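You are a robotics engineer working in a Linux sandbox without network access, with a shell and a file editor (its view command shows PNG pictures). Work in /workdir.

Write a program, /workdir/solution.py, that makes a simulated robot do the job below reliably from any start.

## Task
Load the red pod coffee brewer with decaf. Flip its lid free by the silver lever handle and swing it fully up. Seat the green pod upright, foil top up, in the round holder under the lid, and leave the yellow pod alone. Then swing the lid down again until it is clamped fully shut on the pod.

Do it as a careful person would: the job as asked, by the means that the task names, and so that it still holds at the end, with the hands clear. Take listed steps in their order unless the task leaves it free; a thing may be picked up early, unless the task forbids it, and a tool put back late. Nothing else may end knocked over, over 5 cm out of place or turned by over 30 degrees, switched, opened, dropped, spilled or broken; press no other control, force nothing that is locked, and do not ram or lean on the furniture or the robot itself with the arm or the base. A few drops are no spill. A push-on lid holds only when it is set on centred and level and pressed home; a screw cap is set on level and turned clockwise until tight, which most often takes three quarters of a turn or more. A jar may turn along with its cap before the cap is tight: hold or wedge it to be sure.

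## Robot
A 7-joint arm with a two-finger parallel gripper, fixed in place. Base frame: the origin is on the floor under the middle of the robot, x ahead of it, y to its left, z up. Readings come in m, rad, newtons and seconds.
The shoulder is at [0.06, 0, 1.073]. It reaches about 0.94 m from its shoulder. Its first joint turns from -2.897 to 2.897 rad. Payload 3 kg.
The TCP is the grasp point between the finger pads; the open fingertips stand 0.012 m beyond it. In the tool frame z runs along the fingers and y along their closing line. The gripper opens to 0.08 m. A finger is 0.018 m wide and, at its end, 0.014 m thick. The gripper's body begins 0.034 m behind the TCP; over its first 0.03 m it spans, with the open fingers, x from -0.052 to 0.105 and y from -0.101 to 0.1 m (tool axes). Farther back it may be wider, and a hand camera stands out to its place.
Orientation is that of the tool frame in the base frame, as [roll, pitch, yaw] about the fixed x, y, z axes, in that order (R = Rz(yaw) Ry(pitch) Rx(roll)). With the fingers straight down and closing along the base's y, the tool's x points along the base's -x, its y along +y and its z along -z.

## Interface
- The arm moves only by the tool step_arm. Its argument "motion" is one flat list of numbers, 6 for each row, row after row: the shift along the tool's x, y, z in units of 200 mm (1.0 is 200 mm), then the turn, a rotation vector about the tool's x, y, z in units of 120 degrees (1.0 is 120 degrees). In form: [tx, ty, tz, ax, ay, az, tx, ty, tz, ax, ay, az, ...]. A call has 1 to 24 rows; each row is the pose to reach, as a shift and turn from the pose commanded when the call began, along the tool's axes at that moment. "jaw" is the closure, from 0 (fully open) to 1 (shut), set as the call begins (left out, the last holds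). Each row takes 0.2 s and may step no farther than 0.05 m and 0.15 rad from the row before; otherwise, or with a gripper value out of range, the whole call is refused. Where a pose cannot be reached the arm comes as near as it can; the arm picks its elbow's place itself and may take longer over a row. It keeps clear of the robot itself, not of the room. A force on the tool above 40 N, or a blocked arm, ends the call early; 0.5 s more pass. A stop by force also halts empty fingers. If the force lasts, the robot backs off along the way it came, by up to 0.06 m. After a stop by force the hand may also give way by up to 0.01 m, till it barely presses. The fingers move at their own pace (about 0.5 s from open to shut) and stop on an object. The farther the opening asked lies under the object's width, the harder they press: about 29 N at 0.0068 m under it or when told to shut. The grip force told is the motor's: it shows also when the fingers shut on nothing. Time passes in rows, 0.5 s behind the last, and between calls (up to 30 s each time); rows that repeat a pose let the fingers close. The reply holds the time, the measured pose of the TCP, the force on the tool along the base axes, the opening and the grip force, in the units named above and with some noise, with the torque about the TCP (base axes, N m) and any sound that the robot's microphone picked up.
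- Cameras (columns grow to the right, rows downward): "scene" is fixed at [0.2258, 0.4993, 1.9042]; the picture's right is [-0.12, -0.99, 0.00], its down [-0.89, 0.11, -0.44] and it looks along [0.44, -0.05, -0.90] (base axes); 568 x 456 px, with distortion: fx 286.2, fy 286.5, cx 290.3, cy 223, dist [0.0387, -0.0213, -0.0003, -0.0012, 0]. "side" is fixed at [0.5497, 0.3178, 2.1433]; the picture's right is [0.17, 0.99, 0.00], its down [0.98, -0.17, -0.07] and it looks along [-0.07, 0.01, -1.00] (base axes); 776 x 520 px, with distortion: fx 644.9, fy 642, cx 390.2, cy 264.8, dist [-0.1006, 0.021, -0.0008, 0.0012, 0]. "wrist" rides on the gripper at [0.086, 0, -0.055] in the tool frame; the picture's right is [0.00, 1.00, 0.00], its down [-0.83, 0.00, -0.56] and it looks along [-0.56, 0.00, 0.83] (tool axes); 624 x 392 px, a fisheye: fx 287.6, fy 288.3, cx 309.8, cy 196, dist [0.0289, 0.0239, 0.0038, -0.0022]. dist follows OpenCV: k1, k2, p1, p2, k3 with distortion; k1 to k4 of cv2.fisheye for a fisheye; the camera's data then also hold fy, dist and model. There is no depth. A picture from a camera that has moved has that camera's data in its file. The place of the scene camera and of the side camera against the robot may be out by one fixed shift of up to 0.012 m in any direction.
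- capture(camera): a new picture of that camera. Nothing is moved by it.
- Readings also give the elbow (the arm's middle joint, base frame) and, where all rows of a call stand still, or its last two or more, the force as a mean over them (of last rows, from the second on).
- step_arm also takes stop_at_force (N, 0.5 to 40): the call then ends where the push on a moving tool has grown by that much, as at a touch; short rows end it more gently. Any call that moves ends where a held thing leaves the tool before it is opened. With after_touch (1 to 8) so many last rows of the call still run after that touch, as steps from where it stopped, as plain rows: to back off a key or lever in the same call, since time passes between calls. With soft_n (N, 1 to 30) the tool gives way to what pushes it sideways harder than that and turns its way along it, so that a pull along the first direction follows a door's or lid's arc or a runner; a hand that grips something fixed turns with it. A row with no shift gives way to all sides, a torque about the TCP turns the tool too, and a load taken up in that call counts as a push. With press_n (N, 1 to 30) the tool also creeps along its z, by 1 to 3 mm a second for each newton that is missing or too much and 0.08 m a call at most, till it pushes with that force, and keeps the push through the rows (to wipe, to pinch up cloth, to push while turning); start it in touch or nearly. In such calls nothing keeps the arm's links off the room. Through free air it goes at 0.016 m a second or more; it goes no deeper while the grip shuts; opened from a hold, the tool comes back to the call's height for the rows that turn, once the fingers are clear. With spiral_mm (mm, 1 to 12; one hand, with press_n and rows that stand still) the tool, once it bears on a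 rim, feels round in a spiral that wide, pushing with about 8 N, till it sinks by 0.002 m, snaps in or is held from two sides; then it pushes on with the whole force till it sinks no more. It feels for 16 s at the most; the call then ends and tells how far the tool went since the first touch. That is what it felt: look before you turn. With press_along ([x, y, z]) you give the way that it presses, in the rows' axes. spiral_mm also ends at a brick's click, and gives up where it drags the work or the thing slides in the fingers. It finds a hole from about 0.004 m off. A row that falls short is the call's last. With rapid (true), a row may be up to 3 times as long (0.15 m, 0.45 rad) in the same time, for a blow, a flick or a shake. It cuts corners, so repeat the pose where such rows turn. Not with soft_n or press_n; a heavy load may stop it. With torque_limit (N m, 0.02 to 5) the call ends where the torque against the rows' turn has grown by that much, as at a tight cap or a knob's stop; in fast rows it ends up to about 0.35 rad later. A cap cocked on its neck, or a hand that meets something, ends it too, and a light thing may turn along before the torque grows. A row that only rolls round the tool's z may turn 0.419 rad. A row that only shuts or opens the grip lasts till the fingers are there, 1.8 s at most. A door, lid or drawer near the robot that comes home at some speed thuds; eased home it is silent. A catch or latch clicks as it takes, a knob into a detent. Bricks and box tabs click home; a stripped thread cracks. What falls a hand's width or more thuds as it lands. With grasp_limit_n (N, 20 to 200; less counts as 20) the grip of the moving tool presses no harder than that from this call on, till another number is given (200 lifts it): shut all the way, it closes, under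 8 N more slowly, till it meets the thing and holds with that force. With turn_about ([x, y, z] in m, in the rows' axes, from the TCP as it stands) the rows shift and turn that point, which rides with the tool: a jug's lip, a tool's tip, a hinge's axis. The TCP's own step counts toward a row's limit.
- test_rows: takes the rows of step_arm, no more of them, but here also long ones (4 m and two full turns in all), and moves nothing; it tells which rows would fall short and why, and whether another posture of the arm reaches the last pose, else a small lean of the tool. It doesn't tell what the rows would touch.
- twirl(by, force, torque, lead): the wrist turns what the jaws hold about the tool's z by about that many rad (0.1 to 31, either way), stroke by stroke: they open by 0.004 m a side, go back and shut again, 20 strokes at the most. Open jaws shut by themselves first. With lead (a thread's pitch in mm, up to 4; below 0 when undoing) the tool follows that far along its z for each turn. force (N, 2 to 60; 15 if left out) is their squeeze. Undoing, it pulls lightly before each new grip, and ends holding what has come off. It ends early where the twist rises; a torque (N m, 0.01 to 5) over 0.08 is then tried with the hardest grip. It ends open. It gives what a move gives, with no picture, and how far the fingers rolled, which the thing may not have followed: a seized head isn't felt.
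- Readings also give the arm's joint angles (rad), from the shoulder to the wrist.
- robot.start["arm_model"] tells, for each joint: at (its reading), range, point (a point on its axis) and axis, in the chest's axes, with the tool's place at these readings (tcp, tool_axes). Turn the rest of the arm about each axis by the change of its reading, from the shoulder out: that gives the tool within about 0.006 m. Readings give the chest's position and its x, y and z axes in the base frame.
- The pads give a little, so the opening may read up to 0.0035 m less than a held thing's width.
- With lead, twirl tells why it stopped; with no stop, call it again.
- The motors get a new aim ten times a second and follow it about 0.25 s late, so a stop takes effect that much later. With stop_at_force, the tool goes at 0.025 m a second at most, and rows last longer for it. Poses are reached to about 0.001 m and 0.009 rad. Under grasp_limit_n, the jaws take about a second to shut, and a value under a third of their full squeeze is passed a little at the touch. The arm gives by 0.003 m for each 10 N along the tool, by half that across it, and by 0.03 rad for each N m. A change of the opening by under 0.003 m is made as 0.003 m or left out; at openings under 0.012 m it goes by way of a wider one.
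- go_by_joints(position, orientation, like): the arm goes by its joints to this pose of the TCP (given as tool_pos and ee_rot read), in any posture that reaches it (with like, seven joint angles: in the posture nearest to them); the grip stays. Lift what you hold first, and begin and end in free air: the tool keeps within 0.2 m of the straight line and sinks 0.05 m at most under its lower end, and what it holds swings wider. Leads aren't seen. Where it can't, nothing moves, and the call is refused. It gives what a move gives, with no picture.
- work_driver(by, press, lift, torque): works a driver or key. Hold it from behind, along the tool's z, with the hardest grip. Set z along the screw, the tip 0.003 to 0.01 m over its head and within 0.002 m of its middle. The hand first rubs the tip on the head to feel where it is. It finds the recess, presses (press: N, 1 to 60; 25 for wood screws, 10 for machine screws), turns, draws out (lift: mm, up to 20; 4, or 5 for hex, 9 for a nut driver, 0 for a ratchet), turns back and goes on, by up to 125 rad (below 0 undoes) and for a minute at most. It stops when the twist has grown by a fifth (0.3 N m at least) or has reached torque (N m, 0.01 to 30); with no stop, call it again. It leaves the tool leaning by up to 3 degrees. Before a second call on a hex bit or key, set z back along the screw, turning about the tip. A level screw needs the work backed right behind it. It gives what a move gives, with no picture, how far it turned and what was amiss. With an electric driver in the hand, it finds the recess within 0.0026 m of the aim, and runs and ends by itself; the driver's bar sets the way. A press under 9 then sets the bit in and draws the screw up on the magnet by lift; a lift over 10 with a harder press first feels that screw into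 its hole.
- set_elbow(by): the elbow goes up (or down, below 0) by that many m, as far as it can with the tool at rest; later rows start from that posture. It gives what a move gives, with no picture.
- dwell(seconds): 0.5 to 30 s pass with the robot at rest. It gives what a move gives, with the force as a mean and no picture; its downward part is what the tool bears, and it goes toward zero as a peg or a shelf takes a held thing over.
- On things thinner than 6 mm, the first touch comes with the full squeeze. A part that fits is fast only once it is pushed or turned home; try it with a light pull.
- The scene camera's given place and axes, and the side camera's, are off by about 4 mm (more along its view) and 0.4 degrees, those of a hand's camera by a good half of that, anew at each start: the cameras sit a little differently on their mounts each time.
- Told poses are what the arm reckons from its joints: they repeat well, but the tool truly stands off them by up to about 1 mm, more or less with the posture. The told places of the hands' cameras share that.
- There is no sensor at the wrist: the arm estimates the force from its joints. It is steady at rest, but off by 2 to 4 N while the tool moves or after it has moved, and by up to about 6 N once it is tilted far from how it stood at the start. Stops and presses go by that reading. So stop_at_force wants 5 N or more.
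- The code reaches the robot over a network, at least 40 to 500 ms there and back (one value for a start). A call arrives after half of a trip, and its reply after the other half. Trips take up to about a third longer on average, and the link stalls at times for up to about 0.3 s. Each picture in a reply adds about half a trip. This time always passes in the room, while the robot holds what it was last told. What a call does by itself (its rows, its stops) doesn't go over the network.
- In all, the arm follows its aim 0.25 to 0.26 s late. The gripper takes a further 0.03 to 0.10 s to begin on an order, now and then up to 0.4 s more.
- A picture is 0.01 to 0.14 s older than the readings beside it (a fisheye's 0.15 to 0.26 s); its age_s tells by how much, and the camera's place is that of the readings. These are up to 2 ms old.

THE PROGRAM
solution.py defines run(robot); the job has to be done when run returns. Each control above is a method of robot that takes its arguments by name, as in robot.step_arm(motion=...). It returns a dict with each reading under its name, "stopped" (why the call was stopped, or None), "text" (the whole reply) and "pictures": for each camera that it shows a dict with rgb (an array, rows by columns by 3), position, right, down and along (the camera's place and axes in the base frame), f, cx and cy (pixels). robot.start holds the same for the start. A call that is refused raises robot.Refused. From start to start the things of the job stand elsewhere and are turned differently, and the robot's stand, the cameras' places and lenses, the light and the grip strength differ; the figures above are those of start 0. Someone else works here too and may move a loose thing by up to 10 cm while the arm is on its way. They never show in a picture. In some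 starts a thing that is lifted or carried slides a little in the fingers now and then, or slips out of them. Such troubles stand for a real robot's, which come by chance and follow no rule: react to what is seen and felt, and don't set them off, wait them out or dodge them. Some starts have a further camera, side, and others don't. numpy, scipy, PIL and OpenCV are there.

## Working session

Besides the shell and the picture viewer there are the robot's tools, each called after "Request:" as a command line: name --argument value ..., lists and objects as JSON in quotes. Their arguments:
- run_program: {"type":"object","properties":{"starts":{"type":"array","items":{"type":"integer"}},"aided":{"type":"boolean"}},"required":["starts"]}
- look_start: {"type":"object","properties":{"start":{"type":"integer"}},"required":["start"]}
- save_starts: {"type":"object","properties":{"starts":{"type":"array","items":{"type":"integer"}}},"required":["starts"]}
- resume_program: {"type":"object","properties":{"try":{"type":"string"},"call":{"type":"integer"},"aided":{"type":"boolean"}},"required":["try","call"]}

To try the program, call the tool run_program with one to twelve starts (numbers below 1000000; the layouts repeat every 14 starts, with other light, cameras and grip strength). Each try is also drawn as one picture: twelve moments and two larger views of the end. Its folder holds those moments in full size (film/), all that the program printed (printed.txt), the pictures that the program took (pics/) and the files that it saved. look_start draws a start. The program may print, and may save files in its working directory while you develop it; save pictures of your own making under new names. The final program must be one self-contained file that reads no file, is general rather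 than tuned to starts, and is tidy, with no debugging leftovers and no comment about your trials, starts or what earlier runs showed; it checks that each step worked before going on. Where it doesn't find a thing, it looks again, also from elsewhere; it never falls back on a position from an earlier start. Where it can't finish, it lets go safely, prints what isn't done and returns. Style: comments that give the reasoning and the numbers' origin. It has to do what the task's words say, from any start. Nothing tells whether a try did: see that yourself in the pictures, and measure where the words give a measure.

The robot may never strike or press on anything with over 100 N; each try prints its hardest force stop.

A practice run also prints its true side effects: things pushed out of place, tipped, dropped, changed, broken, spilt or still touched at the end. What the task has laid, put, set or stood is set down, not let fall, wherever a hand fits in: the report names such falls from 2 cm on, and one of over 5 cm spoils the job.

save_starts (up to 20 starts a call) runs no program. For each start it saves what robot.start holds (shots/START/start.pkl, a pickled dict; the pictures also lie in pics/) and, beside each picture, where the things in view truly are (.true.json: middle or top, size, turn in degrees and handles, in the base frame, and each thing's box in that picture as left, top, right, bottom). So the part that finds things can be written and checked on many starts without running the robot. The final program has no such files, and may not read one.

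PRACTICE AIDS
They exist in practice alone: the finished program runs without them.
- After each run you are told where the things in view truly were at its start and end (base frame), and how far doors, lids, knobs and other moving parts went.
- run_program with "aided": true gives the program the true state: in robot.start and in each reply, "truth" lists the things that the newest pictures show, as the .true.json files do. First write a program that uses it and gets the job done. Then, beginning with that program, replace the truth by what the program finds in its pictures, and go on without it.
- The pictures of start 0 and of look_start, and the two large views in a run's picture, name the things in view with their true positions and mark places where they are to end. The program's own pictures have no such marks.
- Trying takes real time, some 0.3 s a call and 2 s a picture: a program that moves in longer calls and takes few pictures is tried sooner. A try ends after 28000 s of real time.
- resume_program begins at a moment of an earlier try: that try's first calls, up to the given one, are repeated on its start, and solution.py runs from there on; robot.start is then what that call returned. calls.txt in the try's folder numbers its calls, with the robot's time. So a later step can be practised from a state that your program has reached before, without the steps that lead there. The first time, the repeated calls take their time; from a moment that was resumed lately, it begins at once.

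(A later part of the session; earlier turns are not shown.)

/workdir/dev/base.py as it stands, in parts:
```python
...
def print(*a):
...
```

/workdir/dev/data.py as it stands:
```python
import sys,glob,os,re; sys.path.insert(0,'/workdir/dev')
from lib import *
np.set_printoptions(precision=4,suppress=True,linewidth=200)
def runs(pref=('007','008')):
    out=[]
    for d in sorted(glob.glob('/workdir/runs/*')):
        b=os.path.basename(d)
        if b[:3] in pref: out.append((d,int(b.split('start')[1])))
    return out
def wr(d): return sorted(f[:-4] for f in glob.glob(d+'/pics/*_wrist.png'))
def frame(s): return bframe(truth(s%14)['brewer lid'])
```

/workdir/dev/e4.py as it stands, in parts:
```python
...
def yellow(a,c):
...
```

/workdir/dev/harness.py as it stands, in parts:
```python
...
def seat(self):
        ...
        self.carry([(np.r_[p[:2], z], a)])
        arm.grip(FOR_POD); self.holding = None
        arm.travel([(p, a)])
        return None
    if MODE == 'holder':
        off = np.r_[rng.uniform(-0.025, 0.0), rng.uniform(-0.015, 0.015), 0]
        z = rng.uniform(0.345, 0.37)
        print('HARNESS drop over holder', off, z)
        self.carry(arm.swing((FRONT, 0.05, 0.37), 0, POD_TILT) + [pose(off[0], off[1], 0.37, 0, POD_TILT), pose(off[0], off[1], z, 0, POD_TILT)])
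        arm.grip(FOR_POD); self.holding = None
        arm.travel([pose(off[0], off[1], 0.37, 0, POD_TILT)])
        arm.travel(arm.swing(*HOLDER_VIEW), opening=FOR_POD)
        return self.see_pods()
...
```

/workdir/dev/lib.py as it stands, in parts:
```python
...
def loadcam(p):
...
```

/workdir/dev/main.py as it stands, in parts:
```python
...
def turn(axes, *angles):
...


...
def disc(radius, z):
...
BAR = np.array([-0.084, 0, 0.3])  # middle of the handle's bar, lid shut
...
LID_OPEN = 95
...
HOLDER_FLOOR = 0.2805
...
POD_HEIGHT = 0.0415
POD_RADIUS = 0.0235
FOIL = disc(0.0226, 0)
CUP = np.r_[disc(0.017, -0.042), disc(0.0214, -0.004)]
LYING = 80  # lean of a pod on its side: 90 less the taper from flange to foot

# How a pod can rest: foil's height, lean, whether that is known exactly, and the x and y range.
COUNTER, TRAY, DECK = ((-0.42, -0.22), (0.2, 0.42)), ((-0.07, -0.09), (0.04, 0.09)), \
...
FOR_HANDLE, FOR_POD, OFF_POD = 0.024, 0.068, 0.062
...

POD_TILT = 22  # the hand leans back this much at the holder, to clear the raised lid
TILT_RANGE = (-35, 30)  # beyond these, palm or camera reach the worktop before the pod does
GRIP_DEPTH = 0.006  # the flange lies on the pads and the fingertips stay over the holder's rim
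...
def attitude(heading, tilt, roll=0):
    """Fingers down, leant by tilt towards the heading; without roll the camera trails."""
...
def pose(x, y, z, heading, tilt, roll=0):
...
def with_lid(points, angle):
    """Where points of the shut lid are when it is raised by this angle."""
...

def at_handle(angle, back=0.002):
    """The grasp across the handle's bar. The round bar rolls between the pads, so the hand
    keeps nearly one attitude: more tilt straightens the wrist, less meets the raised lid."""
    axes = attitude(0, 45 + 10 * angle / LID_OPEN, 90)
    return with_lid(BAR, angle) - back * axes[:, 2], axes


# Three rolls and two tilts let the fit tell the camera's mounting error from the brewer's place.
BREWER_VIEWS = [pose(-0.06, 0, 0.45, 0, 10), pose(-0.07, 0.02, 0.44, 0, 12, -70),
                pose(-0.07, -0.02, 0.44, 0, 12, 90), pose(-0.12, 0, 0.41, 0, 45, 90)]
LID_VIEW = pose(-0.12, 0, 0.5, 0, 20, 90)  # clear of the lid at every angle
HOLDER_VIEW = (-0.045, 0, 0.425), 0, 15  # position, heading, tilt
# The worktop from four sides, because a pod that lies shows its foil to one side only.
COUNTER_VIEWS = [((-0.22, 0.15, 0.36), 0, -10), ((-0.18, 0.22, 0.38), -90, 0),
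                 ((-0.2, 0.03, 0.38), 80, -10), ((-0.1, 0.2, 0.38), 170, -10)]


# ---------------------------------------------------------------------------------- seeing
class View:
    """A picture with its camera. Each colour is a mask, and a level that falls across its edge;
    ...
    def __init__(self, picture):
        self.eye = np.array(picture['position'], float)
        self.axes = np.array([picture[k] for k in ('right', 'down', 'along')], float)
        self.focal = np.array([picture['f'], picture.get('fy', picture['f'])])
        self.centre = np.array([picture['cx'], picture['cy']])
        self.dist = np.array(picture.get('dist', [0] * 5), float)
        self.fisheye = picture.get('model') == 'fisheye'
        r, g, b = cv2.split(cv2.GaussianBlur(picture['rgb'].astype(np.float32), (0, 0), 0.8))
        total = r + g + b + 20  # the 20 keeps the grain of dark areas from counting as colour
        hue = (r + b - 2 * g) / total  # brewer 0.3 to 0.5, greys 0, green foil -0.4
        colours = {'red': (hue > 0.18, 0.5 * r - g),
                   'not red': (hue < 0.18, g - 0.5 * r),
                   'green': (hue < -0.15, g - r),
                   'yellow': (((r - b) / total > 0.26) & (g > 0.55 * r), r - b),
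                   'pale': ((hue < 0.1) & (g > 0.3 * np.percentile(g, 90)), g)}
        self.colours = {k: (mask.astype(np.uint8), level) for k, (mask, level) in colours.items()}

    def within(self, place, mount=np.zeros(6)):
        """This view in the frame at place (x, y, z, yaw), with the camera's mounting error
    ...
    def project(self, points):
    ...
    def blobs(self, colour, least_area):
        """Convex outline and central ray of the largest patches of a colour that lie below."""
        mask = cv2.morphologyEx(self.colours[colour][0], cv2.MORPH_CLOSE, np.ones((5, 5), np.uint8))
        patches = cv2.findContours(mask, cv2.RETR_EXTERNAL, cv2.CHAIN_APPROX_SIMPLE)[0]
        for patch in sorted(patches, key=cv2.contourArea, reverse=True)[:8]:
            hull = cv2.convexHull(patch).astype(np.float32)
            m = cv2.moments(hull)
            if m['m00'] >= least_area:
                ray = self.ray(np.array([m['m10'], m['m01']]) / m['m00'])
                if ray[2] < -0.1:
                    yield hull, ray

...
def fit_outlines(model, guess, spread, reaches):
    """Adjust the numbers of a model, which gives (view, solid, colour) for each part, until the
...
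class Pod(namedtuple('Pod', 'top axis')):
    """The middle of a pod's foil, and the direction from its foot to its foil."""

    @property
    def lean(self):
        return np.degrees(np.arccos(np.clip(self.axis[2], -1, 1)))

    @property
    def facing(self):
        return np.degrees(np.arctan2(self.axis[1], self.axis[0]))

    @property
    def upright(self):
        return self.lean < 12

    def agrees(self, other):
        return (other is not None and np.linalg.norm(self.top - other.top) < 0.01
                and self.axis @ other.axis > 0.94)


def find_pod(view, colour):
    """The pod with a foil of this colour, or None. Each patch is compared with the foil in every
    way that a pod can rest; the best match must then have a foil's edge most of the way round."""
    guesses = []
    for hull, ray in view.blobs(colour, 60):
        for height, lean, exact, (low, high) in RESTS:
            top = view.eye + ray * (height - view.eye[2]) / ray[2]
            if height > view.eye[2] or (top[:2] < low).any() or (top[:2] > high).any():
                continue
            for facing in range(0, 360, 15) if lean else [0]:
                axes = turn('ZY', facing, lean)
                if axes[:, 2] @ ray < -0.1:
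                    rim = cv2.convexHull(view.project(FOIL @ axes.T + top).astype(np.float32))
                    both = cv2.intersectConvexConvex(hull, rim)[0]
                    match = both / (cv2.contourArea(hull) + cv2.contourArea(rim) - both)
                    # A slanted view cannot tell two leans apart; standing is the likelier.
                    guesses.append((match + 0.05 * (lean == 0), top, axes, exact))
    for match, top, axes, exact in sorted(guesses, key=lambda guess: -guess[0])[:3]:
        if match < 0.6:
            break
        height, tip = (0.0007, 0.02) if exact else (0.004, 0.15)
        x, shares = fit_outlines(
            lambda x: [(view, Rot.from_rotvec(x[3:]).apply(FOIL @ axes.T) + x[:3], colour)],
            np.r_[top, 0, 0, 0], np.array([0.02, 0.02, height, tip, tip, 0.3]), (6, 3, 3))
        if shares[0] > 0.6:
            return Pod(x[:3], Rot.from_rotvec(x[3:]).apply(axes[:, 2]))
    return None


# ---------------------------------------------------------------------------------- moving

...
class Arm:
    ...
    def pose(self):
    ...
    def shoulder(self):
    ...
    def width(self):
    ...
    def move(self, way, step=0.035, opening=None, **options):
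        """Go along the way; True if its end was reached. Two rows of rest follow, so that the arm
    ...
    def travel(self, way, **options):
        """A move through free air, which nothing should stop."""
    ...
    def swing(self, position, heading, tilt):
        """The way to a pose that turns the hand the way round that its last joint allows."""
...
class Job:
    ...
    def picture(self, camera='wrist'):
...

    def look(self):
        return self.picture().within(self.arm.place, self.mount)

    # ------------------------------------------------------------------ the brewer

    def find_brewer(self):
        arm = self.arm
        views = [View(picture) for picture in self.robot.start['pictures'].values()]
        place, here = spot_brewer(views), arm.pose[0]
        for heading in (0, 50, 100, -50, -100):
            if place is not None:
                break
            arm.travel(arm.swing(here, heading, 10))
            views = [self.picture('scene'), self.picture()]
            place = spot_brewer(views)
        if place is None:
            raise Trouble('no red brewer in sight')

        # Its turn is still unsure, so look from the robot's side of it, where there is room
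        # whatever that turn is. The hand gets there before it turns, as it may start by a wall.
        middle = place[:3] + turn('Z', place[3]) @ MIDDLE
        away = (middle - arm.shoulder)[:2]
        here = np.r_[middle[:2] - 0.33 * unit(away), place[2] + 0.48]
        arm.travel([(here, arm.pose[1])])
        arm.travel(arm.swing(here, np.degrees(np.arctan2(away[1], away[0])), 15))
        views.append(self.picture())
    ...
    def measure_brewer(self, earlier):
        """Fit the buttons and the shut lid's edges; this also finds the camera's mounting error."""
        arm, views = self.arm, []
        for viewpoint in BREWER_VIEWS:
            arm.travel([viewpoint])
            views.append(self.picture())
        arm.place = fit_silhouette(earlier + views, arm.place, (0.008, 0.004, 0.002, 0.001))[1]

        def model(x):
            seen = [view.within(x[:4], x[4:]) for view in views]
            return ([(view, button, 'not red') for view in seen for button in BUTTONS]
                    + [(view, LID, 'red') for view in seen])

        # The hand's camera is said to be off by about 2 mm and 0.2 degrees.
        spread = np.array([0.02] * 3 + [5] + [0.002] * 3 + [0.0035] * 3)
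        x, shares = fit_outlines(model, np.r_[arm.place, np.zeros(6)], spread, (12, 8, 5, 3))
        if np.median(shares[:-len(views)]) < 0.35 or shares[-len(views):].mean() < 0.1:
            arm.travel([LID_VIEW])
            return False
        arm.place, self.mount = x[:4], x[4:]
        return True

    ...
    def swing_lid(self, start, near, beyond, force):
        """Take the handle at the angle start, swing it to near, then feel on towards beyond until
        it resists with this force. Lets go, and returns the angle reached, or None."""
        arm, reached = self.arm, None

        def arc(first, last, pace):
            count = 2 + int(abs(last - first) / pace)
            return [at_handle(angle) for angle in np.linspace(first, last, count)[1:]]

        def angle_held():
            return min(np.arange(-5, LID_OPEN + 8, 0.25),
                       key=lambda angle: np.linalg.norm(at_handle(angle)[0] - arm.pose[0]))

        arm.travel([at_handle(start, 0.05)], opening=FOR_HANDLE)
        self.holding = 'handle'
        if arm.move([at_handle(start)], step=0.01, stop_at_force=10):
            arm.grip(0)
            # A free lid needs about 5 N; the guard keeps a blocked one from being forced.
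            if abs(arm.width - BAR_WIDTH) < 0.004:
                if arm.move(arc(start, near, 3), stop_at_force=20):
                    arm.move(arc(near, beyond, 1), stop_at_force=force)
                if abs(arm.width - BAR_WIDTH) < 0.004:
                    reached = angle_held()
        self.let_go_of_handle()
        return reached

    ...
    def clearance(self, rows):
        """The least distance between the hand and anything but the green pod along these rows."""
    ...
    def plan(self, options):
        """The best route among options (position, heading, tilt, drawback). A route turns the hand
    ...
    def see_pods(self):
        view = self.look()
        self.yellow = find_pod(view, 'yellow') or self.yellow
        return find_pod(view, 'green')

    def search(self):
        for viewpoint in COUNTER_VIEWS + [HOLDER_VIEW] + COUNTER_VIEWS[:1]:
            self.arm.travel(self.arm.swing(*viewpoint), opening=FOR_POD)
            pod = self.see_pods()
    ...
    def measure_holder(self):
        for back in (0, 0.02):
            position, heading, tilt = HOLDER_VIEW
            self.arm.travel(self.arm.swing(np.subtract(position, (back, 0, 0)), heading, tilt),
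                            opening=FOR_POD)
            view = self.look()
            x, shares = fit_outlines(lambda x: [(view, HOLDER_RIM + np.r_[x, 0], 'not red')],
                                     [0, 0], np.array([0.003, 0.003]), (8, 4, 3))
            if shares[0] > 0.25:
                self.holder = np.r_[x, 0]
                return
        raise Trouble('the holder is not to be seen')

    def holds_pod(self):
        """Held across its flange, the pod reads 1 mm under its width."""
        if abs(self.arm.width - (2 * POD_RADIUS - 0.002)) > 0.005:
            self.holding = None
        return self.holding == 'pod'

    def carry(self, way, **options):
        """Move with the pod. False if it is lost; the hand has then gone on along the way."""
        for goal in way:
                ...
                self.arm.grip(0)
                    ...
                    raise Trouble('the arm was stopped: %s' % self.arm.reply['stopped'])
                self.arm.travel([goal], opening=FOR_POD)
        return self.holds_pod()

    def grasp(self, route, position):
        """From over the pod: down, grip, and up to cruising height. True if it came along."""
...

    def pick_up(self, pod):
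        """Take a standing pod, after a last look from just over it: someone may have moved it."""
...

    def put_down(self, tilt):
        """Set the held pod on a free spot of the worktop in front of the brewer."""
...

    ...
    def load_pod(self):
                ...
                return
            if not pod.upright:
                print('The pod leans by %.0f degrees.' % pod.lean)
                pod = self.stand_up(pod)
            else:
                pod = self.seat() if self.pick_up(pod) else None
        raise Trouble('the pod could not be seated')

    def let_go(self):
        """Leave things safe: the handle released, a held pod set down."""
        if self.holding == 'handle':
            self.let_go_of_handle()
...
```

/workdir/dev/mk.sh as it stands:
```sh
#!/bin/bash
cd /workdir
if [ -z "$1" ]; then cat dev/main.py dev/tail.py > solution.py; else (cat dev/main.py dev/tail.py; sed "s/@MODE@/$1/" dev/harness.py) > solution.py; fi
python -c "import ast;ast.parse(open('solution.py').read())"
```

```bash
cd /workdir && for r in 010_start14 010_start16 010_start19 010_start21 010_start22 010_start24 011_start3; do echo $r; grep -E "^swing_lid" runs/$r/log.txt | sed 's/  */ /g' | sed -E 's/^swing_lid\///; s/F \[[^]]*\] w [0-9.]* //' | cut -c1-120 | sed -n '2p;3p;5p;7p;9p'; done
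```

```text
010_start14
open_lid t=28.8 p [-0.0858 0.0005 0.3017] q [ 0.58 -0.2 -0.01 2.25 0.45 0.35 0.99] elb [-0.65 0.13 0.5 ] []
open_lid t=40.0 p [-0.0192 -0.0003 0.4585] q [ 0.54 -0.07 0.03 1.78 0.33 0.57 1.15] elb [-0.61 0.12 0.5 ] []
open_lid t=46.7 p [ 0.0608 -0.0003 0.4871] q [0.55 0.19 0.04 1.41 0.27 0.62 1.23] elb [-0.53 0.1 0.47] stopped in row 7:
shut_lid t=111.2 p [0.0629 0.0002 0.488 ] q [0.53 0.2 0.07 1.4 0.26 0.6 1.23] elb [-0.53 0.1 0.47] []
shut_lid t=126.8 p [-0.0865 0.0001 0.3161] q [ 0.52 -0.21 0.05 2.23 0.47 0.36 0.98] elb [-0.66 0.13 0.5 ] []
010_start16
open_lid t=26.8 p [-0.086 -0.0003 0.3017] q [ 2.2 -0.51 -0.98 2.32 -0.26 0.38 1.32] elb [-0.67 0.1 0.47] []
open_lid t=38.0 p [-0.0197 -0.0002 0.4592] q [ 2.41 -0.38 -1.06 1.87 -0.11 0.58 1.29] elb [-0.62 0.11 0.48] []
open_lid t=44.8 p [ 0.06 -0.0002 0.4869] q [ 2.11 0.13 -0.96 1.53 0.65 0.69 0.89] elb [-0.51 0.21 0.48] stopped in row 7
shut_lid t=102.1 p [0.0622 0. 0.4883] q [ 2.24 0.19 -1.13 1.51 0.75 0.73 0.83] elb [-0.5 0.22 0.48] []
shut_lid t=116.8 p [-0.0877 -0.0003 0.3147] q [ 2.08 -0.46 -0.87 2.31 -0.1 0.39 1.2 ] elb [-0.67 0.12 0.48] []
010_start19
open_lid t=23.6 p [-0.0855 -0.0001 0.301 ] q [-0.49 -0.21 0.18 2.24 0.65 0.42 0.76] elb [-0.64 0.18 0.5 ] []
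open_lid t=33.8 p [-0.0201 -0. 0.4594] q [-0.52 -0.08 0.21 1.78 0.44 0.61 1.01] elb [-0.6 0.17 0.5 ] []
open_lid t=39.9 p [ 0.0619 -0.0007 0.4862] q [-0.46 0.18 0.23 1.44 0.32 0.62 1.13] elb [-0.53 0.13 0.47] stopped in row 
shut_lid t=94.5 p [0.061 0.0008 0.4884] q [-0.39 0.17 0.14 1.44 0.35 0.61 1.12] elb [-0.53 0.14 0.47] []
shut_lid t=108.7 p [-0.0872 -0.0007 0.3146] q [-0.44 -0.22 0.13 2.23 0.62 0.43 0.79] elb [-0.64 0.18 0.5 ] []
010_start21
open_lid t=25.5 p [-0.0853 -0.0009 0.3018] q [ 0.21 -0.19 -0.09 2.17 0.77 0.65 0.4 ] elb [-0.56 0.32 0.5 ] []
open_lid t=36.0 p [-0.0212 -0.0003 0.458 ] q [ 0.21 -0.09 -0.05 1.75 0.68 0.81 0.64] elb [-0.53 0.3 0.5 ] []
open_lid t=42.3 p [ 0.0603 -0.0003 0.4874] q [ 0.24 0.13 -0.02 1.45 0.65 0.8 0.74] elb [-0.47 0.27 0.48] stopped in row 
shut_lid t=121.3 p [ 0.0624 -0.0005 0.4885] q [ 0.29 0.14 -0.07 1.44 0.66 0.8 0.74] elb [-0.47 0.27 0.48] []
shut_lid t=136.1 p [-0.0871 -0. 0.3153] q [ 0.24 -0.21 -0.12 2.16 0.74 0.66 0.43] elb [-0.57 0.32 0.5 ] []
010_start22
open_lid t=24.2 p [-0.0855 -0.0004 0.3011] q [ 1.27 -0.28 -0.62 2.3 -0.14 0.29 1.51] elb [-0.67 0.03 0.5 ] []
open_lid t=34.7 p [-0.0199 -0.0002 0.458 ] q [ 1.35 -0.13 -0.67 1.82 0.05 0.53 1.4 ] elb [-0.63 0.05 0.5 ] []
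open_lid t=40.7 p [ 0.0614 -0.0001 0.4871] q [ 1.26 0.2 -0.68 1.45 0.41 0.6 1.22] elb [-0.54 0.1 0.47] stopped in row 7:
shut_lid t=106.9 p [0.0629 0.0002 0.4877] q [ 1.27 0.21 -0.7 1.44 0.43 0.6 1.2 ] elb [-0.54 0.1 0.47] []
shut_lid t=122.2 p [-0.0876 0.0003 0.3151] q [ 1.31 -0.3 -0.65 2.28 -0.17 0.33 1.53] elb [-0.68 0.02 0.5 ] []
010_start24
open_lid t=22.3 p [-0.0859 -0.0003 0.301 ] q [ 0.31 -0.3 0.13 2.31 0.67 0.45 0.73] elb [-0.63 0.2 0.5 ] []
open_lid t=32.3 p [-0.0202 -0.0005 0.4584] q [ 0.26 -0.18 0.18 1.88 0.52 0.62 0.94] elb [-0.59 0.19 0.5 ] []
open_lid t=38.1 p [ 0.0603 -0.0004 0.4871] q [0.28 0.06 0.22 1.57 0.4 0.61 1.06] elb [-0.53 0.15 0.48] stopped in row 7:
shut_lid t=92.9 p [0.0565 0.0001 0.4886] q [0.28 0.06 0.22 1.58 0.4 0.62 1.06] elb [-0.53 0.15 0.48] []
shut_lid t=106.4 p [-0.0869 -0.0004 0.3151] q [ 0.29 -0.31 0.14 2.3 0.65 0.46 0.74] elb [-0.63 0.2 0.5 ] []
011_start3
open_lid t=25.1 p [-0.0861 -0.0004 0.3012] q [ 1.15 -0.26 -0.49 2.3 -0.01 0.29 1.41] elb [-0.67 0.04 0.5 ] []
open_lid t=35.6 p [-0.0199 0.0001 0.4585] q [ 1.19 -0.11 -0.51 1.82 0.09 0.53 1.38] elb [-0.63 0.06 0.5 ] []
open_lid t=41.9 p [0.0622 0.0003 0.4863] q [ 1.12 0.19 -0.52 1.45 0.36 0.59 1.25] elb [-0.54 0.09 0.47] stopped in row 7
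shut_lid t=188.0 p [0.0601 0.0001 0.4885] q [ 0.79 0.16 -0.14 1.46 0.24 0.58 1.31] elb [-0.54 0.07 0.47] []
shut_lid t=204.1 p [-0.0866 0.0003 0.3142] q [ 0.86 -0.24 -0.2 2.28 0.17 0.31 1.29] elb [-0.67 0.07 0.5 ] []
```

```bash
cd /workdir && cat dev/lib.py | head -50; cat > dev/t13.py <<'EOF'
import sys; sys.path.insert(0,'/workdir/dev')
import cv2, numpy as np
P='/workdir/runs/011_start4/pics/'
rows=[]
for f,(x,y) in [('054',(254,152)),('057',(304,174)),('061',(304,153)),('064',(397,162))]:
    im=cv2.imread(P+f+'_wrist.png')
    b,g,r=cv2.split(cv2.GaussianBlur(im.astype(np.float32),(0,0),0.8)); t=r+g+b+20
    hue=(r+b-2*g)/t; warm=(g-b)/t
    sl=np.s_[y-35:y+35,x-35:x+35]
    c=lambda a,lo,hi: cv2.cvtColor(np.clip((a[sl]-lo)/(hi-lo)*255,0,255).astype(np.uint8),cv2.COLOR_GRAY2BGR)
    rows.append(np.hstack([im[sl],c(hue,-0.3,0.1),c((hue<-0.15)*1.,0,1),c(warm,-0.02,0.08)]))
    print(f,hue[sl].min(),(hue[sl]<-0.15).sum(),(hue[sl]<-0.08).sum(),np.median(warm[sl]),warm[y,x])
cv2.imwrite('/tmp/m.png',cv2.resize(np.vstack(rows),None,fx=3,fy=3,interpolation=cv2.INTER_NEAREST))
EOF
python dev/t13.py
```

```text
import numpy as np, cv2, json, pickle
from scipy.spatial.transform import Rotation as Rot
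def project(cam, P):
    P=np.asarray(P,float); sh=P.shape[:-1]; P=P.reshape(-1,3)-np.asarray(cam['position'])
    x,y,z=P@np.asarray(cam['right']),P@np.asarray(cam['down']),P@np.asarray(cam['along'])
    k=np.asarray(cam.get('dist',[0]*5),float)
    if cam.get('model')=='fisheye':
        r=np.hypot(x,y)+1e-12; t=np.arctan2(r,z); t2=t*t
        s=t*(1+t2*(k[0]+t2*(k[1]+t2*(k[2]+t2*k[3]))))/r
        a,b=x*s,y*s
    else:
        a,b=x/z,y/z; r2=a*a+b*b; g=1+r2*(k[0]+r2*(k[1]+r2*k[4]))
        a,b=a*g+2*k[2]*a*b+k[3]*(r2+2*a*a), b*g+k[2]*(r2+2*b*b)+2*k[3]*a*b
    return np.stack([cam['f']*a+cam['cx'],cam.get('fy',cam['f'])*b+cam['cy']],-1).reshape(sh+(2,))
def rays(cam,px):
    px=np.asarray(px,float); sh=px.shape[:-1]; px=px.reshape(-1,2)
    a=(px[:,0]-cam['cx'])/cam['f']; b=(px[:,1]-cam['cy'])/cam.get('fy',cam['f'])
    k=np.asarray(cam.get('dist',[0]*5),float)
    if cam.get('model')=='fisheye':
        r=np.hypot(a,b)+1e-12; t=r.copy()
        for _ in range(12):
            t2=t*t; t=r/(1+t2*(k[0]+t2*(k[1]+t2*(k[2]+t2*k[3]))))
        d=np.stack([np.sin(t)*a/r,np.sin(t)*b/r,np.cos(t)],-1)
    else:
        K=np.eye(3); u=cv2.undistortPoints(np.stack([a,b],-1).reshape(-1,1,2),K,k).reshape(-1,2)
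        d=np.c_[u,np.ones(len(u))]; d/=np.linalg.norm(d,axis=1)[:,None]
    return (d@np.array([cam['right'],cam['down'],cam['along']])).reshape(sh+(3,))
def onz(cam,px,z):
    d=rays(cam,px); o=np.asarray(cam['position']); return o+d*((z-o[2])/d[...,2:3])
def tri(obs):
    A=np.zeros((3,3)); b=np.zeros(3)
    for cam,px in obs:
        d=rays(cam,px); M=np.eye(3)-np.outer(d,d); A+=M; b+=M@np.asarray(cam['position'])
    return np.linalg.solve(A,b)
def loadcam(p):
    c=json.load(open(p+'.json')); c['rgb']=cv2.imread(p+'.png')[...,::-1].copy(); return c
def start(s): return pickle.load(open(f'/workdir/shots/{s}/start.pkl','rb'))
def truth(s):
    out={}
    import os
    for c in ('scene','side','wrist'):
        f=f'/workdir/shots/{s}/pics/000_{c}.true.json'
        if os.path.exists(f):
            for t in json.load(open(f))['things']: out.setdefault(t['name'],t)
    return out
def bframe(lid):
    p=np.array(lid['pivot']); h=np.array(lid['handles'][0]); u=p-h; u[2]=0
    yaw=np.round(np.arctan2(u[1],u[0])/np.radians(5))*np.radians(5)
    R=Rot.from_euler('z',yaw).as_matrix(); o=p-R[:,0]*0.074; o[2]=0
    return o,R
054 -0.0038523339 0 0 0.007109019 0.03715299
057 -0.004378695 0 0 0.008071827 0.041964196
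061 -0.23564544 107 228 0.008145459 0.04143379
064 -0.001559009 0 0 0.008377238 0.055908795
```

View /tmp/m.png

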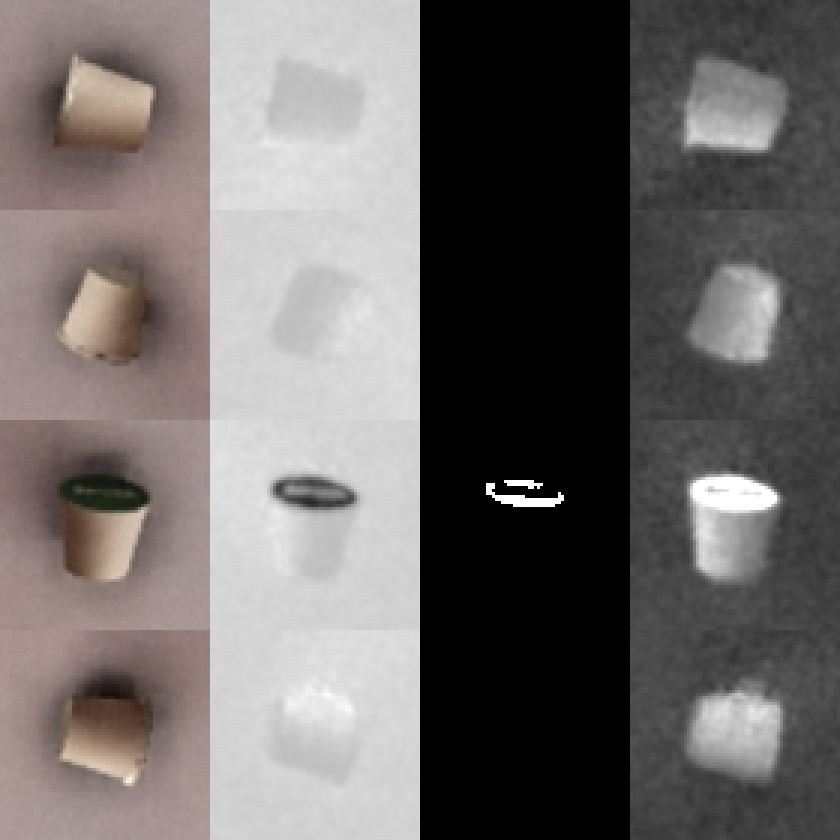

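```bash
cd /workdir && cp dev/main.py dev/main_v1.py && python - <<'EOF'
import re
s=open('dev/main.py').read()
def rep(a,b,n=1):
    global s
    assert s.count(a)==n,(a,s.count(a))
    s=s.replace(a,b)

rep('''CUP = np.r_[disc(0.017, -0.042), disc(0.0214, -0.004)]
''','''CUP = np.r_[disc(0.017, -0.042), disc(0.0214, -0.004)]
POD = np.r_[disc(0.017, -0.042), disc(0.0222, 0)]  # the thin flange hardly shows from the side
''')
rep('''COUNTER, TRAY, DECK = ((-0.42, -0.22), (0.2, 0.42)), ((-0.07, -0.09), (0.04, 0.09)), \\
    ((-0.06, -0.09), (0.06, 0.09))
RESTS = [(POD_HEIGHT, 0, True, COUNTER), (POD_RADIUS, LYING, True, COUNTER),
         (0.025 + POD_HEIGHT, 0, False, TRAY), (0.025 + POD_RADIUS, LYING, False, TRAY),
         (HOLDER_FLOOR + POD_HEIGHT, 0, False, DECK), (0.325, 35, False, DECK),
         (0.305, LYING, False, DECK)]
''','''COUNTER = (-0.42, -0.22), (0.2, 0.42)
TRAY = (-0.07, -0.09), (0.04, 0.09)
DECK = (-0.06, -0.09), (0.06, 0.09)
STANDING = [(POD_HEIGHT, 0, True, COUNTER), (0.025 + POD_HEIGHT, 0, False, TRAY),
            (HOLDER_FLOOR + POD_HEIGHT, 0, False, DECK)]
FALLEN = [(POD_RADIUS, LYING, True, COUNTER), (0, 180, True, COUNTER),
          (0.025 + POD_RADIUS, LYING, False, TRAY), (0.305, LYING, False, DECK),
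          (0.325, 35, False, DECK)]
''')
rep('''        colours = {'red': (hue > 0.18, 0.5 * r - g),
                   'not red': (hue < 0.18, g - 0.5 * r),
                   'green': (hue < -0.15, g - r),
''','''        # A pod's cup is only 0.03 warmer than the worktop, less than a colour cast can make,
        # so its warmth is taken against the median of its surroundings.
        warmth = (g - b) / total
        coded = np.clip(128 + 500 * warmth, 0, 255).round().astype(np.uint8)
        warmth -= (cv2.medianBlur(coded, 201) - 128.0).astype(np.float32) / 500
        colours = {'red': (hue > 0.18, 0.5 * r - g),
                   'not red': (hue < 0.18, g - 0.5 * r),
                   'cream': (warmth > 0.016, warmth * total),
                   'green': (hue < -0.11, g - r),
''')
a=s.index('def find_pod(view, colour):'); b=s.index('# ---------------------------------------------------------------------------------- moving')
s=s[:a]+'''def find_pods(view, colour, solid, rests):
    """Pods whose foil, or whole body, shows in this colour; the likeliest first. Each patch is
    compared with every way that a pod can rest, and must then have the right edge most of the
    way round."""
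    guesses, fits = [], []
    for hull, ray in view.blobs(colour, 60):
        for height, lean, exact, (low, high) in rests:
            matches = []
            for facing in range(0, 360, 15) if lean % 180 else [0]:
                axes = turn('ZY', facing, lean)
                middle = axes @ solid.mean(0)
                distance = (height + middle[2] - view.eye[2]) / ray[2]
                top = view.eye + distance * ray - middle
                hidden = solid is FOIL and axes[:, 2] @ ray > -0.1
                if distance > 0 and not hidden and (low < top[:2]).all() and (top[:2] < high).all():
                    rim = cv2.convexHull(view.project(solid @ axes.T + top).astype(np.float32))
                    both = cv2.intersectConvexConvex(hull, rim)[0]
                    either = cv2.contourArea(hull) + cv2.contourArea(rim) - both
                    matches.append((both / either, top, axes, exact))
            guesses += sorted(matches, key=lambda guess: guess[0])[-1:]
    for match, top, axes, exact in sorted(guesses, key=lambda guess: -guess[0])[:4]:
        if match > 0.6:
            height, tip = (0.0007, 0.02) if exact else (0.004, 0.15)
            x, shares = fit_outlines(
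                lambda x: [(view, Rot.from_rotvec(x[3:]).apply(solid @ axes.T) + x[:3], colour)],
                np.r_[top, 0, 0, 0], np.array([0.02, 0.02, height, tip, tip, 0.3]), (6, 3, 3))
            pod = Pod(x[:3], Rot.from_rotvec(x[3:]).apply(axes[:, 2]))
            if shares[0] > 0.6:
                # A slanted view cannot tell two leans apart; standing is the likelier.
                fits.append((shares[0] + match + 0.15 * pod.upright, pod))
    return [pod for _, pod in sorted(fits, key=lambda fit: -fit[0])]


'''+s[b:]
open('dev/main.py','w').write(s)
EOF
cat > dev/t14.py <<'EOF'
import sys; sys.path.insert(0,'/workdir/dev')
from data import *
import main as m, pickle, time, glob
def views(d):
    reads=pickle.load(open(d+'/reads.pkl','rb')); files=[f for f in wr(d) if not f.endswith('000_wrist')]
    reads=[r for r in reads if r[1]=='wrist']
    assert len(reads)==len(files),(d,len(reads),len(files))
    for r,f in zip(reads,files): yield r,f
if __name__=='__main__':
  for pat in sys.argv[1:]:
    for d in sorted(glob.glob('/workdir/runs/'+pat)):
        if not os.path.exists(d+'/reads.pkl'): continue
        for r,f in views(d):
            if 'see_pods' not in r[0]: continue
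            t=time.time(); v=m.View(loadcam(f)).within(r[3],r[4])
            g=m.find_pods(v,'green',m.FOIL,m.STANDING+m.FALLEN); y=m.find_pods(v,'yellow',m.FOIL,m.STANDING[:1]); c=m.find_pods(v,'cream',m.POD,m.FALLEN)
            sh=lambda L:' '.join('(%.0f %.0f %.0f l%.0f f%.0f)'%(*(1000*p.top),p.lean,p.facing if 12<p.lean<170 else 0) for p in L)
            print(os.path.basename(d)[4:],os.path.basename(f)[:3],'G',sh(g),'Y',sh(y),'C',sh(c),'%.1fs'%(time.time()-t))
EOF
python dev/t14.py '011*'
```

```text
start0 033 G (-84 137 41 l0 f0) Y (-236 293 42 l0 f0) C  0.1s
start0 035 G (-84 139 41 l0 f0) Y  C  0.1s
start0 054 G  Y (-236 293 42 l0 f0) C  0.1s
start0 057 G (-189 165 23 l80 f34) Y (-237 294 42 l0 f0) C (-189 166 23 l80 f34) (-242 295 0 l179 f0) 0.1s
start0 061 G  Y (-234 292 41 l0 f0) C (-214 167 24 l80 f133) 0.1s
start0 064 G (-187 166 23 l80 f35) Y (-234 294 41 l0 f0) C (-188 167 23 l80 f35) 0.1s
start0 068 G (-189 165 23 l80 f34) Y  C (-188 165 23 l80 f33) 0.1s
start0 090 G (-175 101 41 l0 f0) Y (-236 293 41 l0 f0) C  0.1s
start0 092 G (-176 102 41 l0 f0) Y  C  0.1s
start0 108 G (-0 -0 323 l0 f0) (8 -0 312 l89 f179) Y  C  0.1s
start2 033 G (-50 216 41 l0 f0) (-41 219 24 l79 f-164) Y (-236 296 42 l0 f0) C  0.1s
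start2 035 G (-49 216 41 l0 f0) Y  C  0.1s
start2 039 G (-50 216 41 l0 f0) (-40 219 24 l79 f-164) Y (-236 296 42 l0 f0) C  0.1s
start2 042 G (-49 216 41 l0 f0) Y  C  0.1s
start2 046 G (-50 217 41 l0 f0) Y (-236 296 42 l0 f0) C  0.1s
start2 048 G (-49 216 42 l0 f0) Y  C  0.1s
start2 068 G  Y (-237 296 42 l0 f0) C  0.1s
start2 071 G (-160 184 23 l80 f120) Y (-236 296 42 l0 f0) C (-161 184 23 l80 f119) 0.1s
start2 073 G (-160 183 23 l80 f119) Y (-236 295 42 l1 f0) C (-160 183 23 l80 f119) 0.1s
start2 096 G (-181 100 41 l0 f0) Y (-236 296 42 l0 f0) C  0.1s
start2 099 G (-181 99 42 l0 f0) Y  C  0.1s
start2 115 G (-2 -1 323 l1 f0) (6 -1 312 l88 f179) Y  C  0.1s
start3 033 G (-259 113 41 l0 f0) Y (-237 294 42 l0 f0) C  0.1s
start3 036 G (-259 113 42 l0 f0) Y  C  0.1s
start3 056 G  Y (-237 294 42 l0 f0) C  0.1s
start3 058 G (-229 94 23 l80 f53) Y (-236 295 42 l0 f0) C (-229 94 23 l80 f54) 0.1s
start3 061 G (-228 93 24 l80 f55) Y  C (-228 93 23 l80 f54) 0.1s
start3 083 G (-175 100 41 l0 f0) Y (-236 294 42 l0 f0) C  0.1s
start3 085 G (-174 100 42 l0 f0) Y  C  0.1s
start3 102 G (-1 -0 323 l0 f0) (7 -0 312 l88 f179) Y  C  0.1s
start4 033 G (-269 131 41 l0 f0) Y (-237 294 42 l0 f0) C  0.1s
start4 036 G (-268 131 42 l1 f0) Y  C  0.1s
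start4 054 G  Y (-237 294 42 l0 f0) C  0.0s
start4 057 G  Y (-237 295 42 l0 f0) C (-190 52 23 l80 f-107) (-183 68 -0 l180 f0) (-242 297 0 l180 f0) 0.1s
start4 061 G (-189 52 23 l80 f-107) Y (-236 294 42 l0 f0) C (-189 52 23 l80 f-106) 0.1s
start4 064 G  Y (-236 295 42 l0 f0) C  0.0s
start4 068 G  Y  C  0.0s
start4 070 G  Y (-237 294 42 l0 f0) C  0.1s
start5 032 G (-77 326 41 l0 f0) (-68 334 24 l79 f-143) Y (-238 295 42 l0 f0) C  0.1s
start5 034 G (-76 326 42 l0 f0) Y  C  0.1s
start5 054 G  Y (-238 295 42 l0 f0) C  0.1s
start5 057 G (-228 158 23 l80 f116) Y (-238 296 42 l0 f0) C (-228 159 23 l80 f116) 0.1s
start5 060 G (-227 156 24 l80 f117) Y (-237 294 42 l1 f0) C (-227 157 23 l80 f116) 0.1s
start5 085 G (-176 107 41 l0 f0) Y (-238 294 42 l0 f0) C  0.1s
start5 087 G (-175 106 42 l0 f0) Y  C  0.1s
start5 104 G (-2 2 323 l0 f0) (7 1 312 l88 f180) Y  C  0.1s
```

```bash
cd /workdir && cat > dev/t15.py <<'EOF'
import sys; sys.path.insert(0,'/workdir/dev')
from data import *
import main as m
ims=[]
for f in sys.argv[1:]:
    c=loadcam('/workdir/runs/'+f.replace(':','/pics/')+'_wrist'); v=m.View(c)
    im=c['rgb'][...,::-1].copy(); mk=v.colours['cream'][0]>0
    im[mk]=(0.4*im[mk]+[150,0,150]).astype(np.uint8); ims.append(im)
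while len(ims)%2: ims.append(ims[0]*0)
cv2.imwrite('/tmp/m.png',np.vstack([np.hstack(ims[i:i+2]) for i in range(0,len(ims),2)]))
EOF
python dev/t15.py 011_start0:054 011_start4:054 011_start2:068 011_start0:061
```

```text
(no output)
```

View /tmp/m.png

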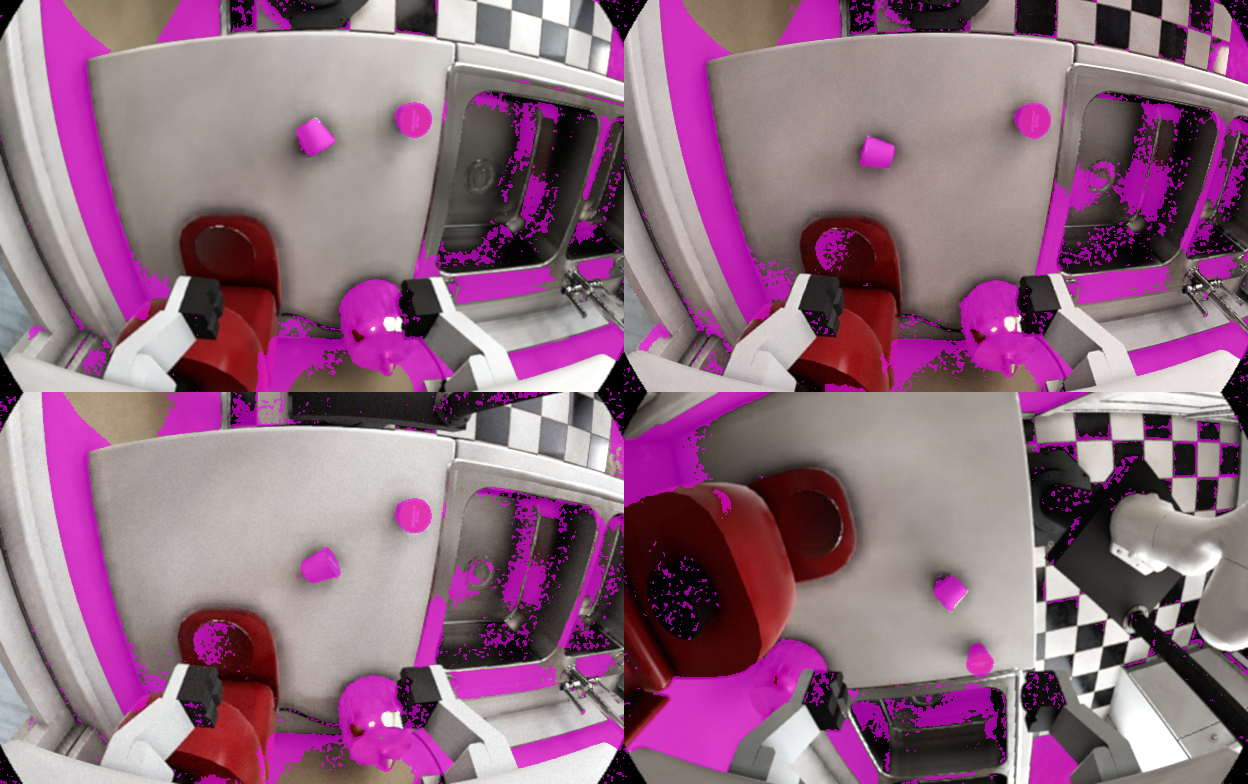

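```bash
cd /workdir && python - <<'EOF'
s=open('dev/main.py').read()
def rep(a,b,n=1):
    global s
    assert s.count(a)==n,(a,s.count(a))
    s=s.replace(a,b)
rep('''central ray of the largest patches of a colour that lie below."""''','''central ray of each patch of a colour that lies below the camera."""''')
rep('''        patches = cv2.findContours(mask, cv2.RETR_EXTERNAL, cv2.CHAIN_APPROX_SIMPLE)[0]
        for patch in sorted(patches, key=cv2.contourArea, reverse=True)[:8]:
''','''        for patch in cv2.findContours(mask, cv2.RETR_EXTERNAL, cv2.CHAIN_APPROX_SIMPLE)[0]:
''')
rep('''    def agrees(self, other):
        return (other is not None and np.linalg.norm(self.top - other.top) < 0.01
                and self.axis @ other.axis > 0.94)
''','''    @property
    def grip(self):
        """Where the TCP takes it: by the flange, unless that lies on the worktop."""
        return np.maximum(self.top - GRIP_DEPTH * self.axis, (-9, -9, POD_RADIUS))

    def agrees(self, other):
        return np.linalg.norm(self.top - other.top) < 0.015 and self.axis @ other.axis > 0.97
''')
rep('''def at_handle(angle, back=0.002):
    """The grasp across the handle's bar. The round bar rolls between the pads, so the hand
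    keeps nearly one attitude: more tilt straightens the wrist, less meets the raised lid."""
    axes = attitude(0, 45 + 10 * angle / LID_OPEN, 90)
    return with_lid(BAR, angle) - back * axes[:, 2], axes


''','')
rep('''LID_VIEW = pose(-0.12, 0, 0.5, 0, 20, 90)  # clear of the lid at every angle
HOLDER_VIEW = (-0.045, 0, 0.425), 0, 15  # position, heading, tilt
# The worktop from four sides, because a pod that lies shows its foil to one side only.
COUNTER_VIEWS = [((-0.22, 0.15, 0.36), 0, -10), ((-0.18, 0.22, 0.38), -90, 0),
                 ((-0.2, 0.03, 0.38), 80, -10), ((-0.1, 0.2, 0.38), 170, -10)]
''','''LID_VIEW = pose(-0.12, 0, 0.5, 0, 20, 90)  # clear of the lid at every angle
HOLDER_VIEW = (-0.045, 0, 0.425), 0, 15  # position, heading, tilt
# The worktop from three sides, because the fingers, the brewer and the jar hide parts of it.
COUNTER_VIEWS = [((-0.22, 0.15, 0.36), 0, -10), ((-0.18, 0.22, 0.38), -90, 0),
                 ((-0.2, 0.03, 0.38), 80, -10)]
EASY_REACH = 0.68  # from shoulder to holder, level; farther out those views straighten the elbow
''')
rep('''    def look(self):
        return self.picture().within(self.arm.place, self.mount)
''','''    def look(self):
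        return self.picture().within(self.arm.place, self.mount)

    @property
    def stretch(self):
        """By how much the brewer stands beyond easy reach."""
        return max(np.hypot(*self.arm.shoulder[:2]) - EASY_REACH, 0)

    def nearer(self, position, *attitude):
        """A viewpoint, drawn back into easy reach."""
        return (np.subtract(position, (self.stretch, 0, 0)), *attitude)

    def at_handle(self, angle, back=0.002):
        """The grasp across the handle's bar. The round bar rolls between the pads, so the hand
        keeps nearly one attitude: more tilt straightens the wrist, less meets the raised lid.
        At the top, 10 degrees more give 3 cm more reach."""
        gain = 10 + np.interp(self.stretch, (0.04, 0.1), (0, 20))
        axes = attitude(0, 45 + gain * angle / LID_OPEN, 90)
        return with_lid(BAR, angle) - back * axes[:, 2], axes

    @property
    def pod_tilt(self):
        """The hand leans back at the holder to clear the raised lid; more, if it has to stretch."""
        return np.interp(self.stretch, (0.05, 0.08), (22, TILT_RANGE[1]))
''')
rep('''POD_TILT = 22  # the hand leans back this much at the holder, to clear the raised lid
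''','')
s=s.replace('POD_TILT','self.pod_tilt')
rep("arm.travel([viewpoint])\n","arm.travel([self.nearer(*viewpoint)])\n")
rep("arm.travel([LID_VIEW])","arm.travel([self.nearer(*LID_VIEW)])",2)
rep("[at_handle(angle) for","[self.at_handle(angle) for")
rep("norm(at_handle(angle)[0]","norm(self.at_handle(angle)[0]")
rep("[at_handle(start","[self.at_handle(start",2)
rep('''        view = self.look()
        self.yellow = find_pod(view, 'yellow') or self.yellow
        return find_pod(view, 'green')

    def search(self):
        for viewpoint in COUNTER_VIEWS + [HOLDER_VIEW] + COUNTER_VIEWS[:1]:
''','''        """The green pod, or None. A fallen one may hide its foil: then it is the cup that is not
        the yellow pod's, and its foil is checked once it stands again."""
        view = self.look()
        self.yellow = (find_pods(view, 'yellow', FOIL, STANDING[:1]) + [self.yellow])[0]
        pods = find_pods(view, 'green', FOIL, STANDING + FALLEN)
        if not pods and self.yellow is not None:
            pods = [pod for pod in find_pods(view, 'cream', POD, FALLEN)
                    if np.hypot(*(pod.grip - self.yellow.top)[:2]) > 0.04]
        return pods[0] if pods else None

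    def search(self):
        for viewpoint in COUNTER_VIEWS + [self.nearer(*HOLDER_VIEW)] + COUNTER_VIEWS[:1]:
''')
rep("position, heading, tilt = HOLDER_VIEW","position, heading, tilt = self.nearer(*HOLDER_VIEW)")
rep("arm.swing(*HOLDER_VIEW)","arm.swing(*self.nearer(*HOLDER_VIEW))")
rep('''        """Held across its flange, the pod reads 1 mm under its width."""
        if abs(self.arm.width - (2 * POD_RADIUS - 0.002)) > 0.005:
''','''        """The pod is from 34 mm wide at its foot to 47 mm at its flange."""
        if not 0.03 < self.arm.width < 0.05:
''')
a=s.index("    def grasp(self, route, position):"); b=s.index("    def put_down(self, tilt):")
s=s[:a]+'''    def pick_up(self, pod, route):
        """Take the pod to cruising height, after a last look from just over it: someone may have
        moved it. If it is not as planned, it is left, and returned as it was seen."""
        arm = self.arm
        arm.travel(route.down, opening=FOR_POD)
        now = self.see_pods()
        if now is None or not pod.agrees(now) or self.clearance([(now.grip, route.goal[1])]) < 0:
            print('The pod is not as it was seen before.')
            arm.travel(route.up)
            return now
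        if arm.move([(now.grip, route.goal[1])], step=0.01, stop_at_force=7):
            arm.grip(0)
            self.holding = 'pod'
            if self.holds_pod():
                self.carry(route.up)
                return None
            arm.grip(FOR_POD)
        arm.travel(route.up, step=0.025)
        return None

    def stand_up(self, pod):
        """Turn a fallen pod about the line between the pads and set it on the worktop. It rights
        itself from any lean under 36 degrees, where its middle is over the edge of its foot.
        One that stood on its foil falls on its side, and needs a second turn."""
        def tilts(heading, tilt):
            """The hand's tilt that would set the pod upright, and the nearest that it can take."""
            way = np.cos(np.radians(heading - pod.facing)) if pod.lean < 135 else -np.sign(tilt)
            return tilt + way * pod.lean, np.clip(tilt + way * pod.lean, *TILT_RANGE)

        headings = (pod.facing, pod.facing + 180) if pod.lean < 135 else range(-90, 181, 45)
        route = self.plan((pod.grip, heading, tilt, np.ptp(tilts(heading, tilt)) / 20)
                          for heading in headings for tilt in range(-40, 31, 5) if tilt)
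        seen = self.pick_up(pod, route)
        if self.holding:
            self.put_down(tilts(route.heading, route.tilt)[1])
        return seen

'''+s[b:]
rep('''            if not pod.upright:
                print('The pod leans by %.0f degrees.' % pod.lean)
                pod = self.stand_up(pod)
            else:
                pod = self.seat() if self.pick_up(pod) else None
''','''            if not pod.upright:
                print('The pod leans by %.0f degrees.' % pod.lean)
                pod = self.stand_up(pod)
                continue
            route = self.plan((pod.grip, heading, self.pod_tilt, 0)
                              for heading in sorted(range(-120, 211, 15), key=abs))
            pod = self.pick_up(pod, route)
            if self.holding:
                pod = self.seat()
''')
rep('''                self.arm.travel([goal], opening=FOR_POD)
        return self.holds_pod()''','''                print('The pod has slipped out of the fingers.')
                self.arm.travel([goal], opening=FOR_POD)
        return self.holds_pod()''')
open('dev/main.py','w').write(s)
h=open('dev/harness.py').read().replace('POD_TILT','self.pod_tilt').replace('arm.swing(*HOLDER_VIEW)','arm.swing(*self.nearer(*HOLDER_VIEW))')
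open('dev/harness.py','w').write(h)
EOF
python dev/t14.py '011*' | grep -v "G (" ; python dev/t14.py '010*' ; dev/mk.sh tip
```

```text
start0 054 G  Y (-236 293 42 l0 f0) C (-189 165 23 l80 f33) (-203 153 -0 l180 f0) 0.1s
start0 061 G  Y (-234 292 41 l0 f0) C (-235 317 23 l80 f91) (-214 167 24 l80 f133) 0.2s
start2 068 G  Y (-237 296 42 l0 f0) C (-161 184 23 l80 f119) 0.2s
start3 056 G  Y (-237 294 42 l0 f0) C (-228 93 23 l80 f54) 0.1s
start4 054 G  Y (-237 294 42 l0 f0) C (-190 52 23 l80 f-107) 0.1s
start4 057 G  Y (-237 295 42 l0 f0) C (-190 52 23 l80 f-107) (-183 68 -0 l180 f0) (-242 297 0 l180 f0) 0.1s
start4 064 G  Y (-236 295 42 l0 f0) C (-189 52 23 l80 f-106) (-256 306 24 l80 f146) 0.1s
start4 068 G  Y  C  0.1s
start4 070 G  Y (-237 294 42 l0 f0) C (-190 52 23 l80 f-108) 0.1s
start5 054 G  Y (-238 295 42 l0 f0) C (-228 157 23 l80 f117) 0.2s
start14 034 G (-84 138 41 l0 f0) Y (-236 294 42 l0 f0) C (-77 138 -0 l180 f0) (-61 138 23 l80 f2) 0.2s
start14 037 G (-83 140 42 l1 f0) Y  C  0.1s
start14 056 G (-2 1 323 l0 f0) (6 1 312 l86 f180) Y  C  0.1s
start16 034 G (-50 217 41 l0 f0) Y (-236 296 42 l0 f0) C (-43 219 -0 l180 f0) 0.1s
start16 037 G (-49 216 42 l1 f0) Y  C  0.1s
start16 055 G (-1 1 324 l0 f0) (7 0 312 l87 f179) Y  C  0.1s
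start19 032 G (-75 328 41 l0 f0) (-66 336 24 l79 f-143) Y (-236 296 42 l0 f0) C  0.2s
start19 034 G (-74 327 42 l1 f0) Y  C  0.1s
start19 053 G (-1 -1 323 l0 f0) (7 -1 312 l87 f179) Y  C  0.1s
start21 033 G (-199 138 41 l0 f0) Y (-236 295 42 l0 f0) C (-193 137 0 l180 f0) 0.1s
start21 035 G (-199 139 42 l0 f0) Y (-235 294 42 l1 f0) C  0.1s
start21 047 G (-205 142 41 l0 f0) Y (-236 295 42 l0 f0) C (-199 141 0 l180 f0) 0.2s
start21 050 G (-205 142 41 l0 f0) Y (-236 294 42 l0 f0) C  0.1s
start21 068 G (-0 2 322 l0 f0) (7 2 312 l88 f-179) (-2 3 324 l6 f0) Y  C  0.1s
start22 033 G (-192 216 41 l0 f0) Y (-236 294 42 l0 f0) C  0.1s
start22 037 G (-103 180 41 l0 f0) Y  C  0.1s
start22 041 G (-102 178 41 l0 f0) Y (-236 293 42 l0 f0) C (-80 184 23 l80 f18) 0.2s
start22 043 G (-102 180 41 l0 f0) Y  C  0.1s
start22 062 G (0 -1 322 l1 f0) (8 -1 312 l89 f180) Y  C  0.1s
start24 032 G (-262 219 41 l0 f0) Y (-236 295 42 l0 f0) C  0.1s
start24 036 G (-262 219 42 l0 f0) Y (-236 294 42 l0 f0) C  0.1s
start24 055 G (-2 0 323 l0 f0) (6 0 312 l89 f-179) Y  C  0.1s
```

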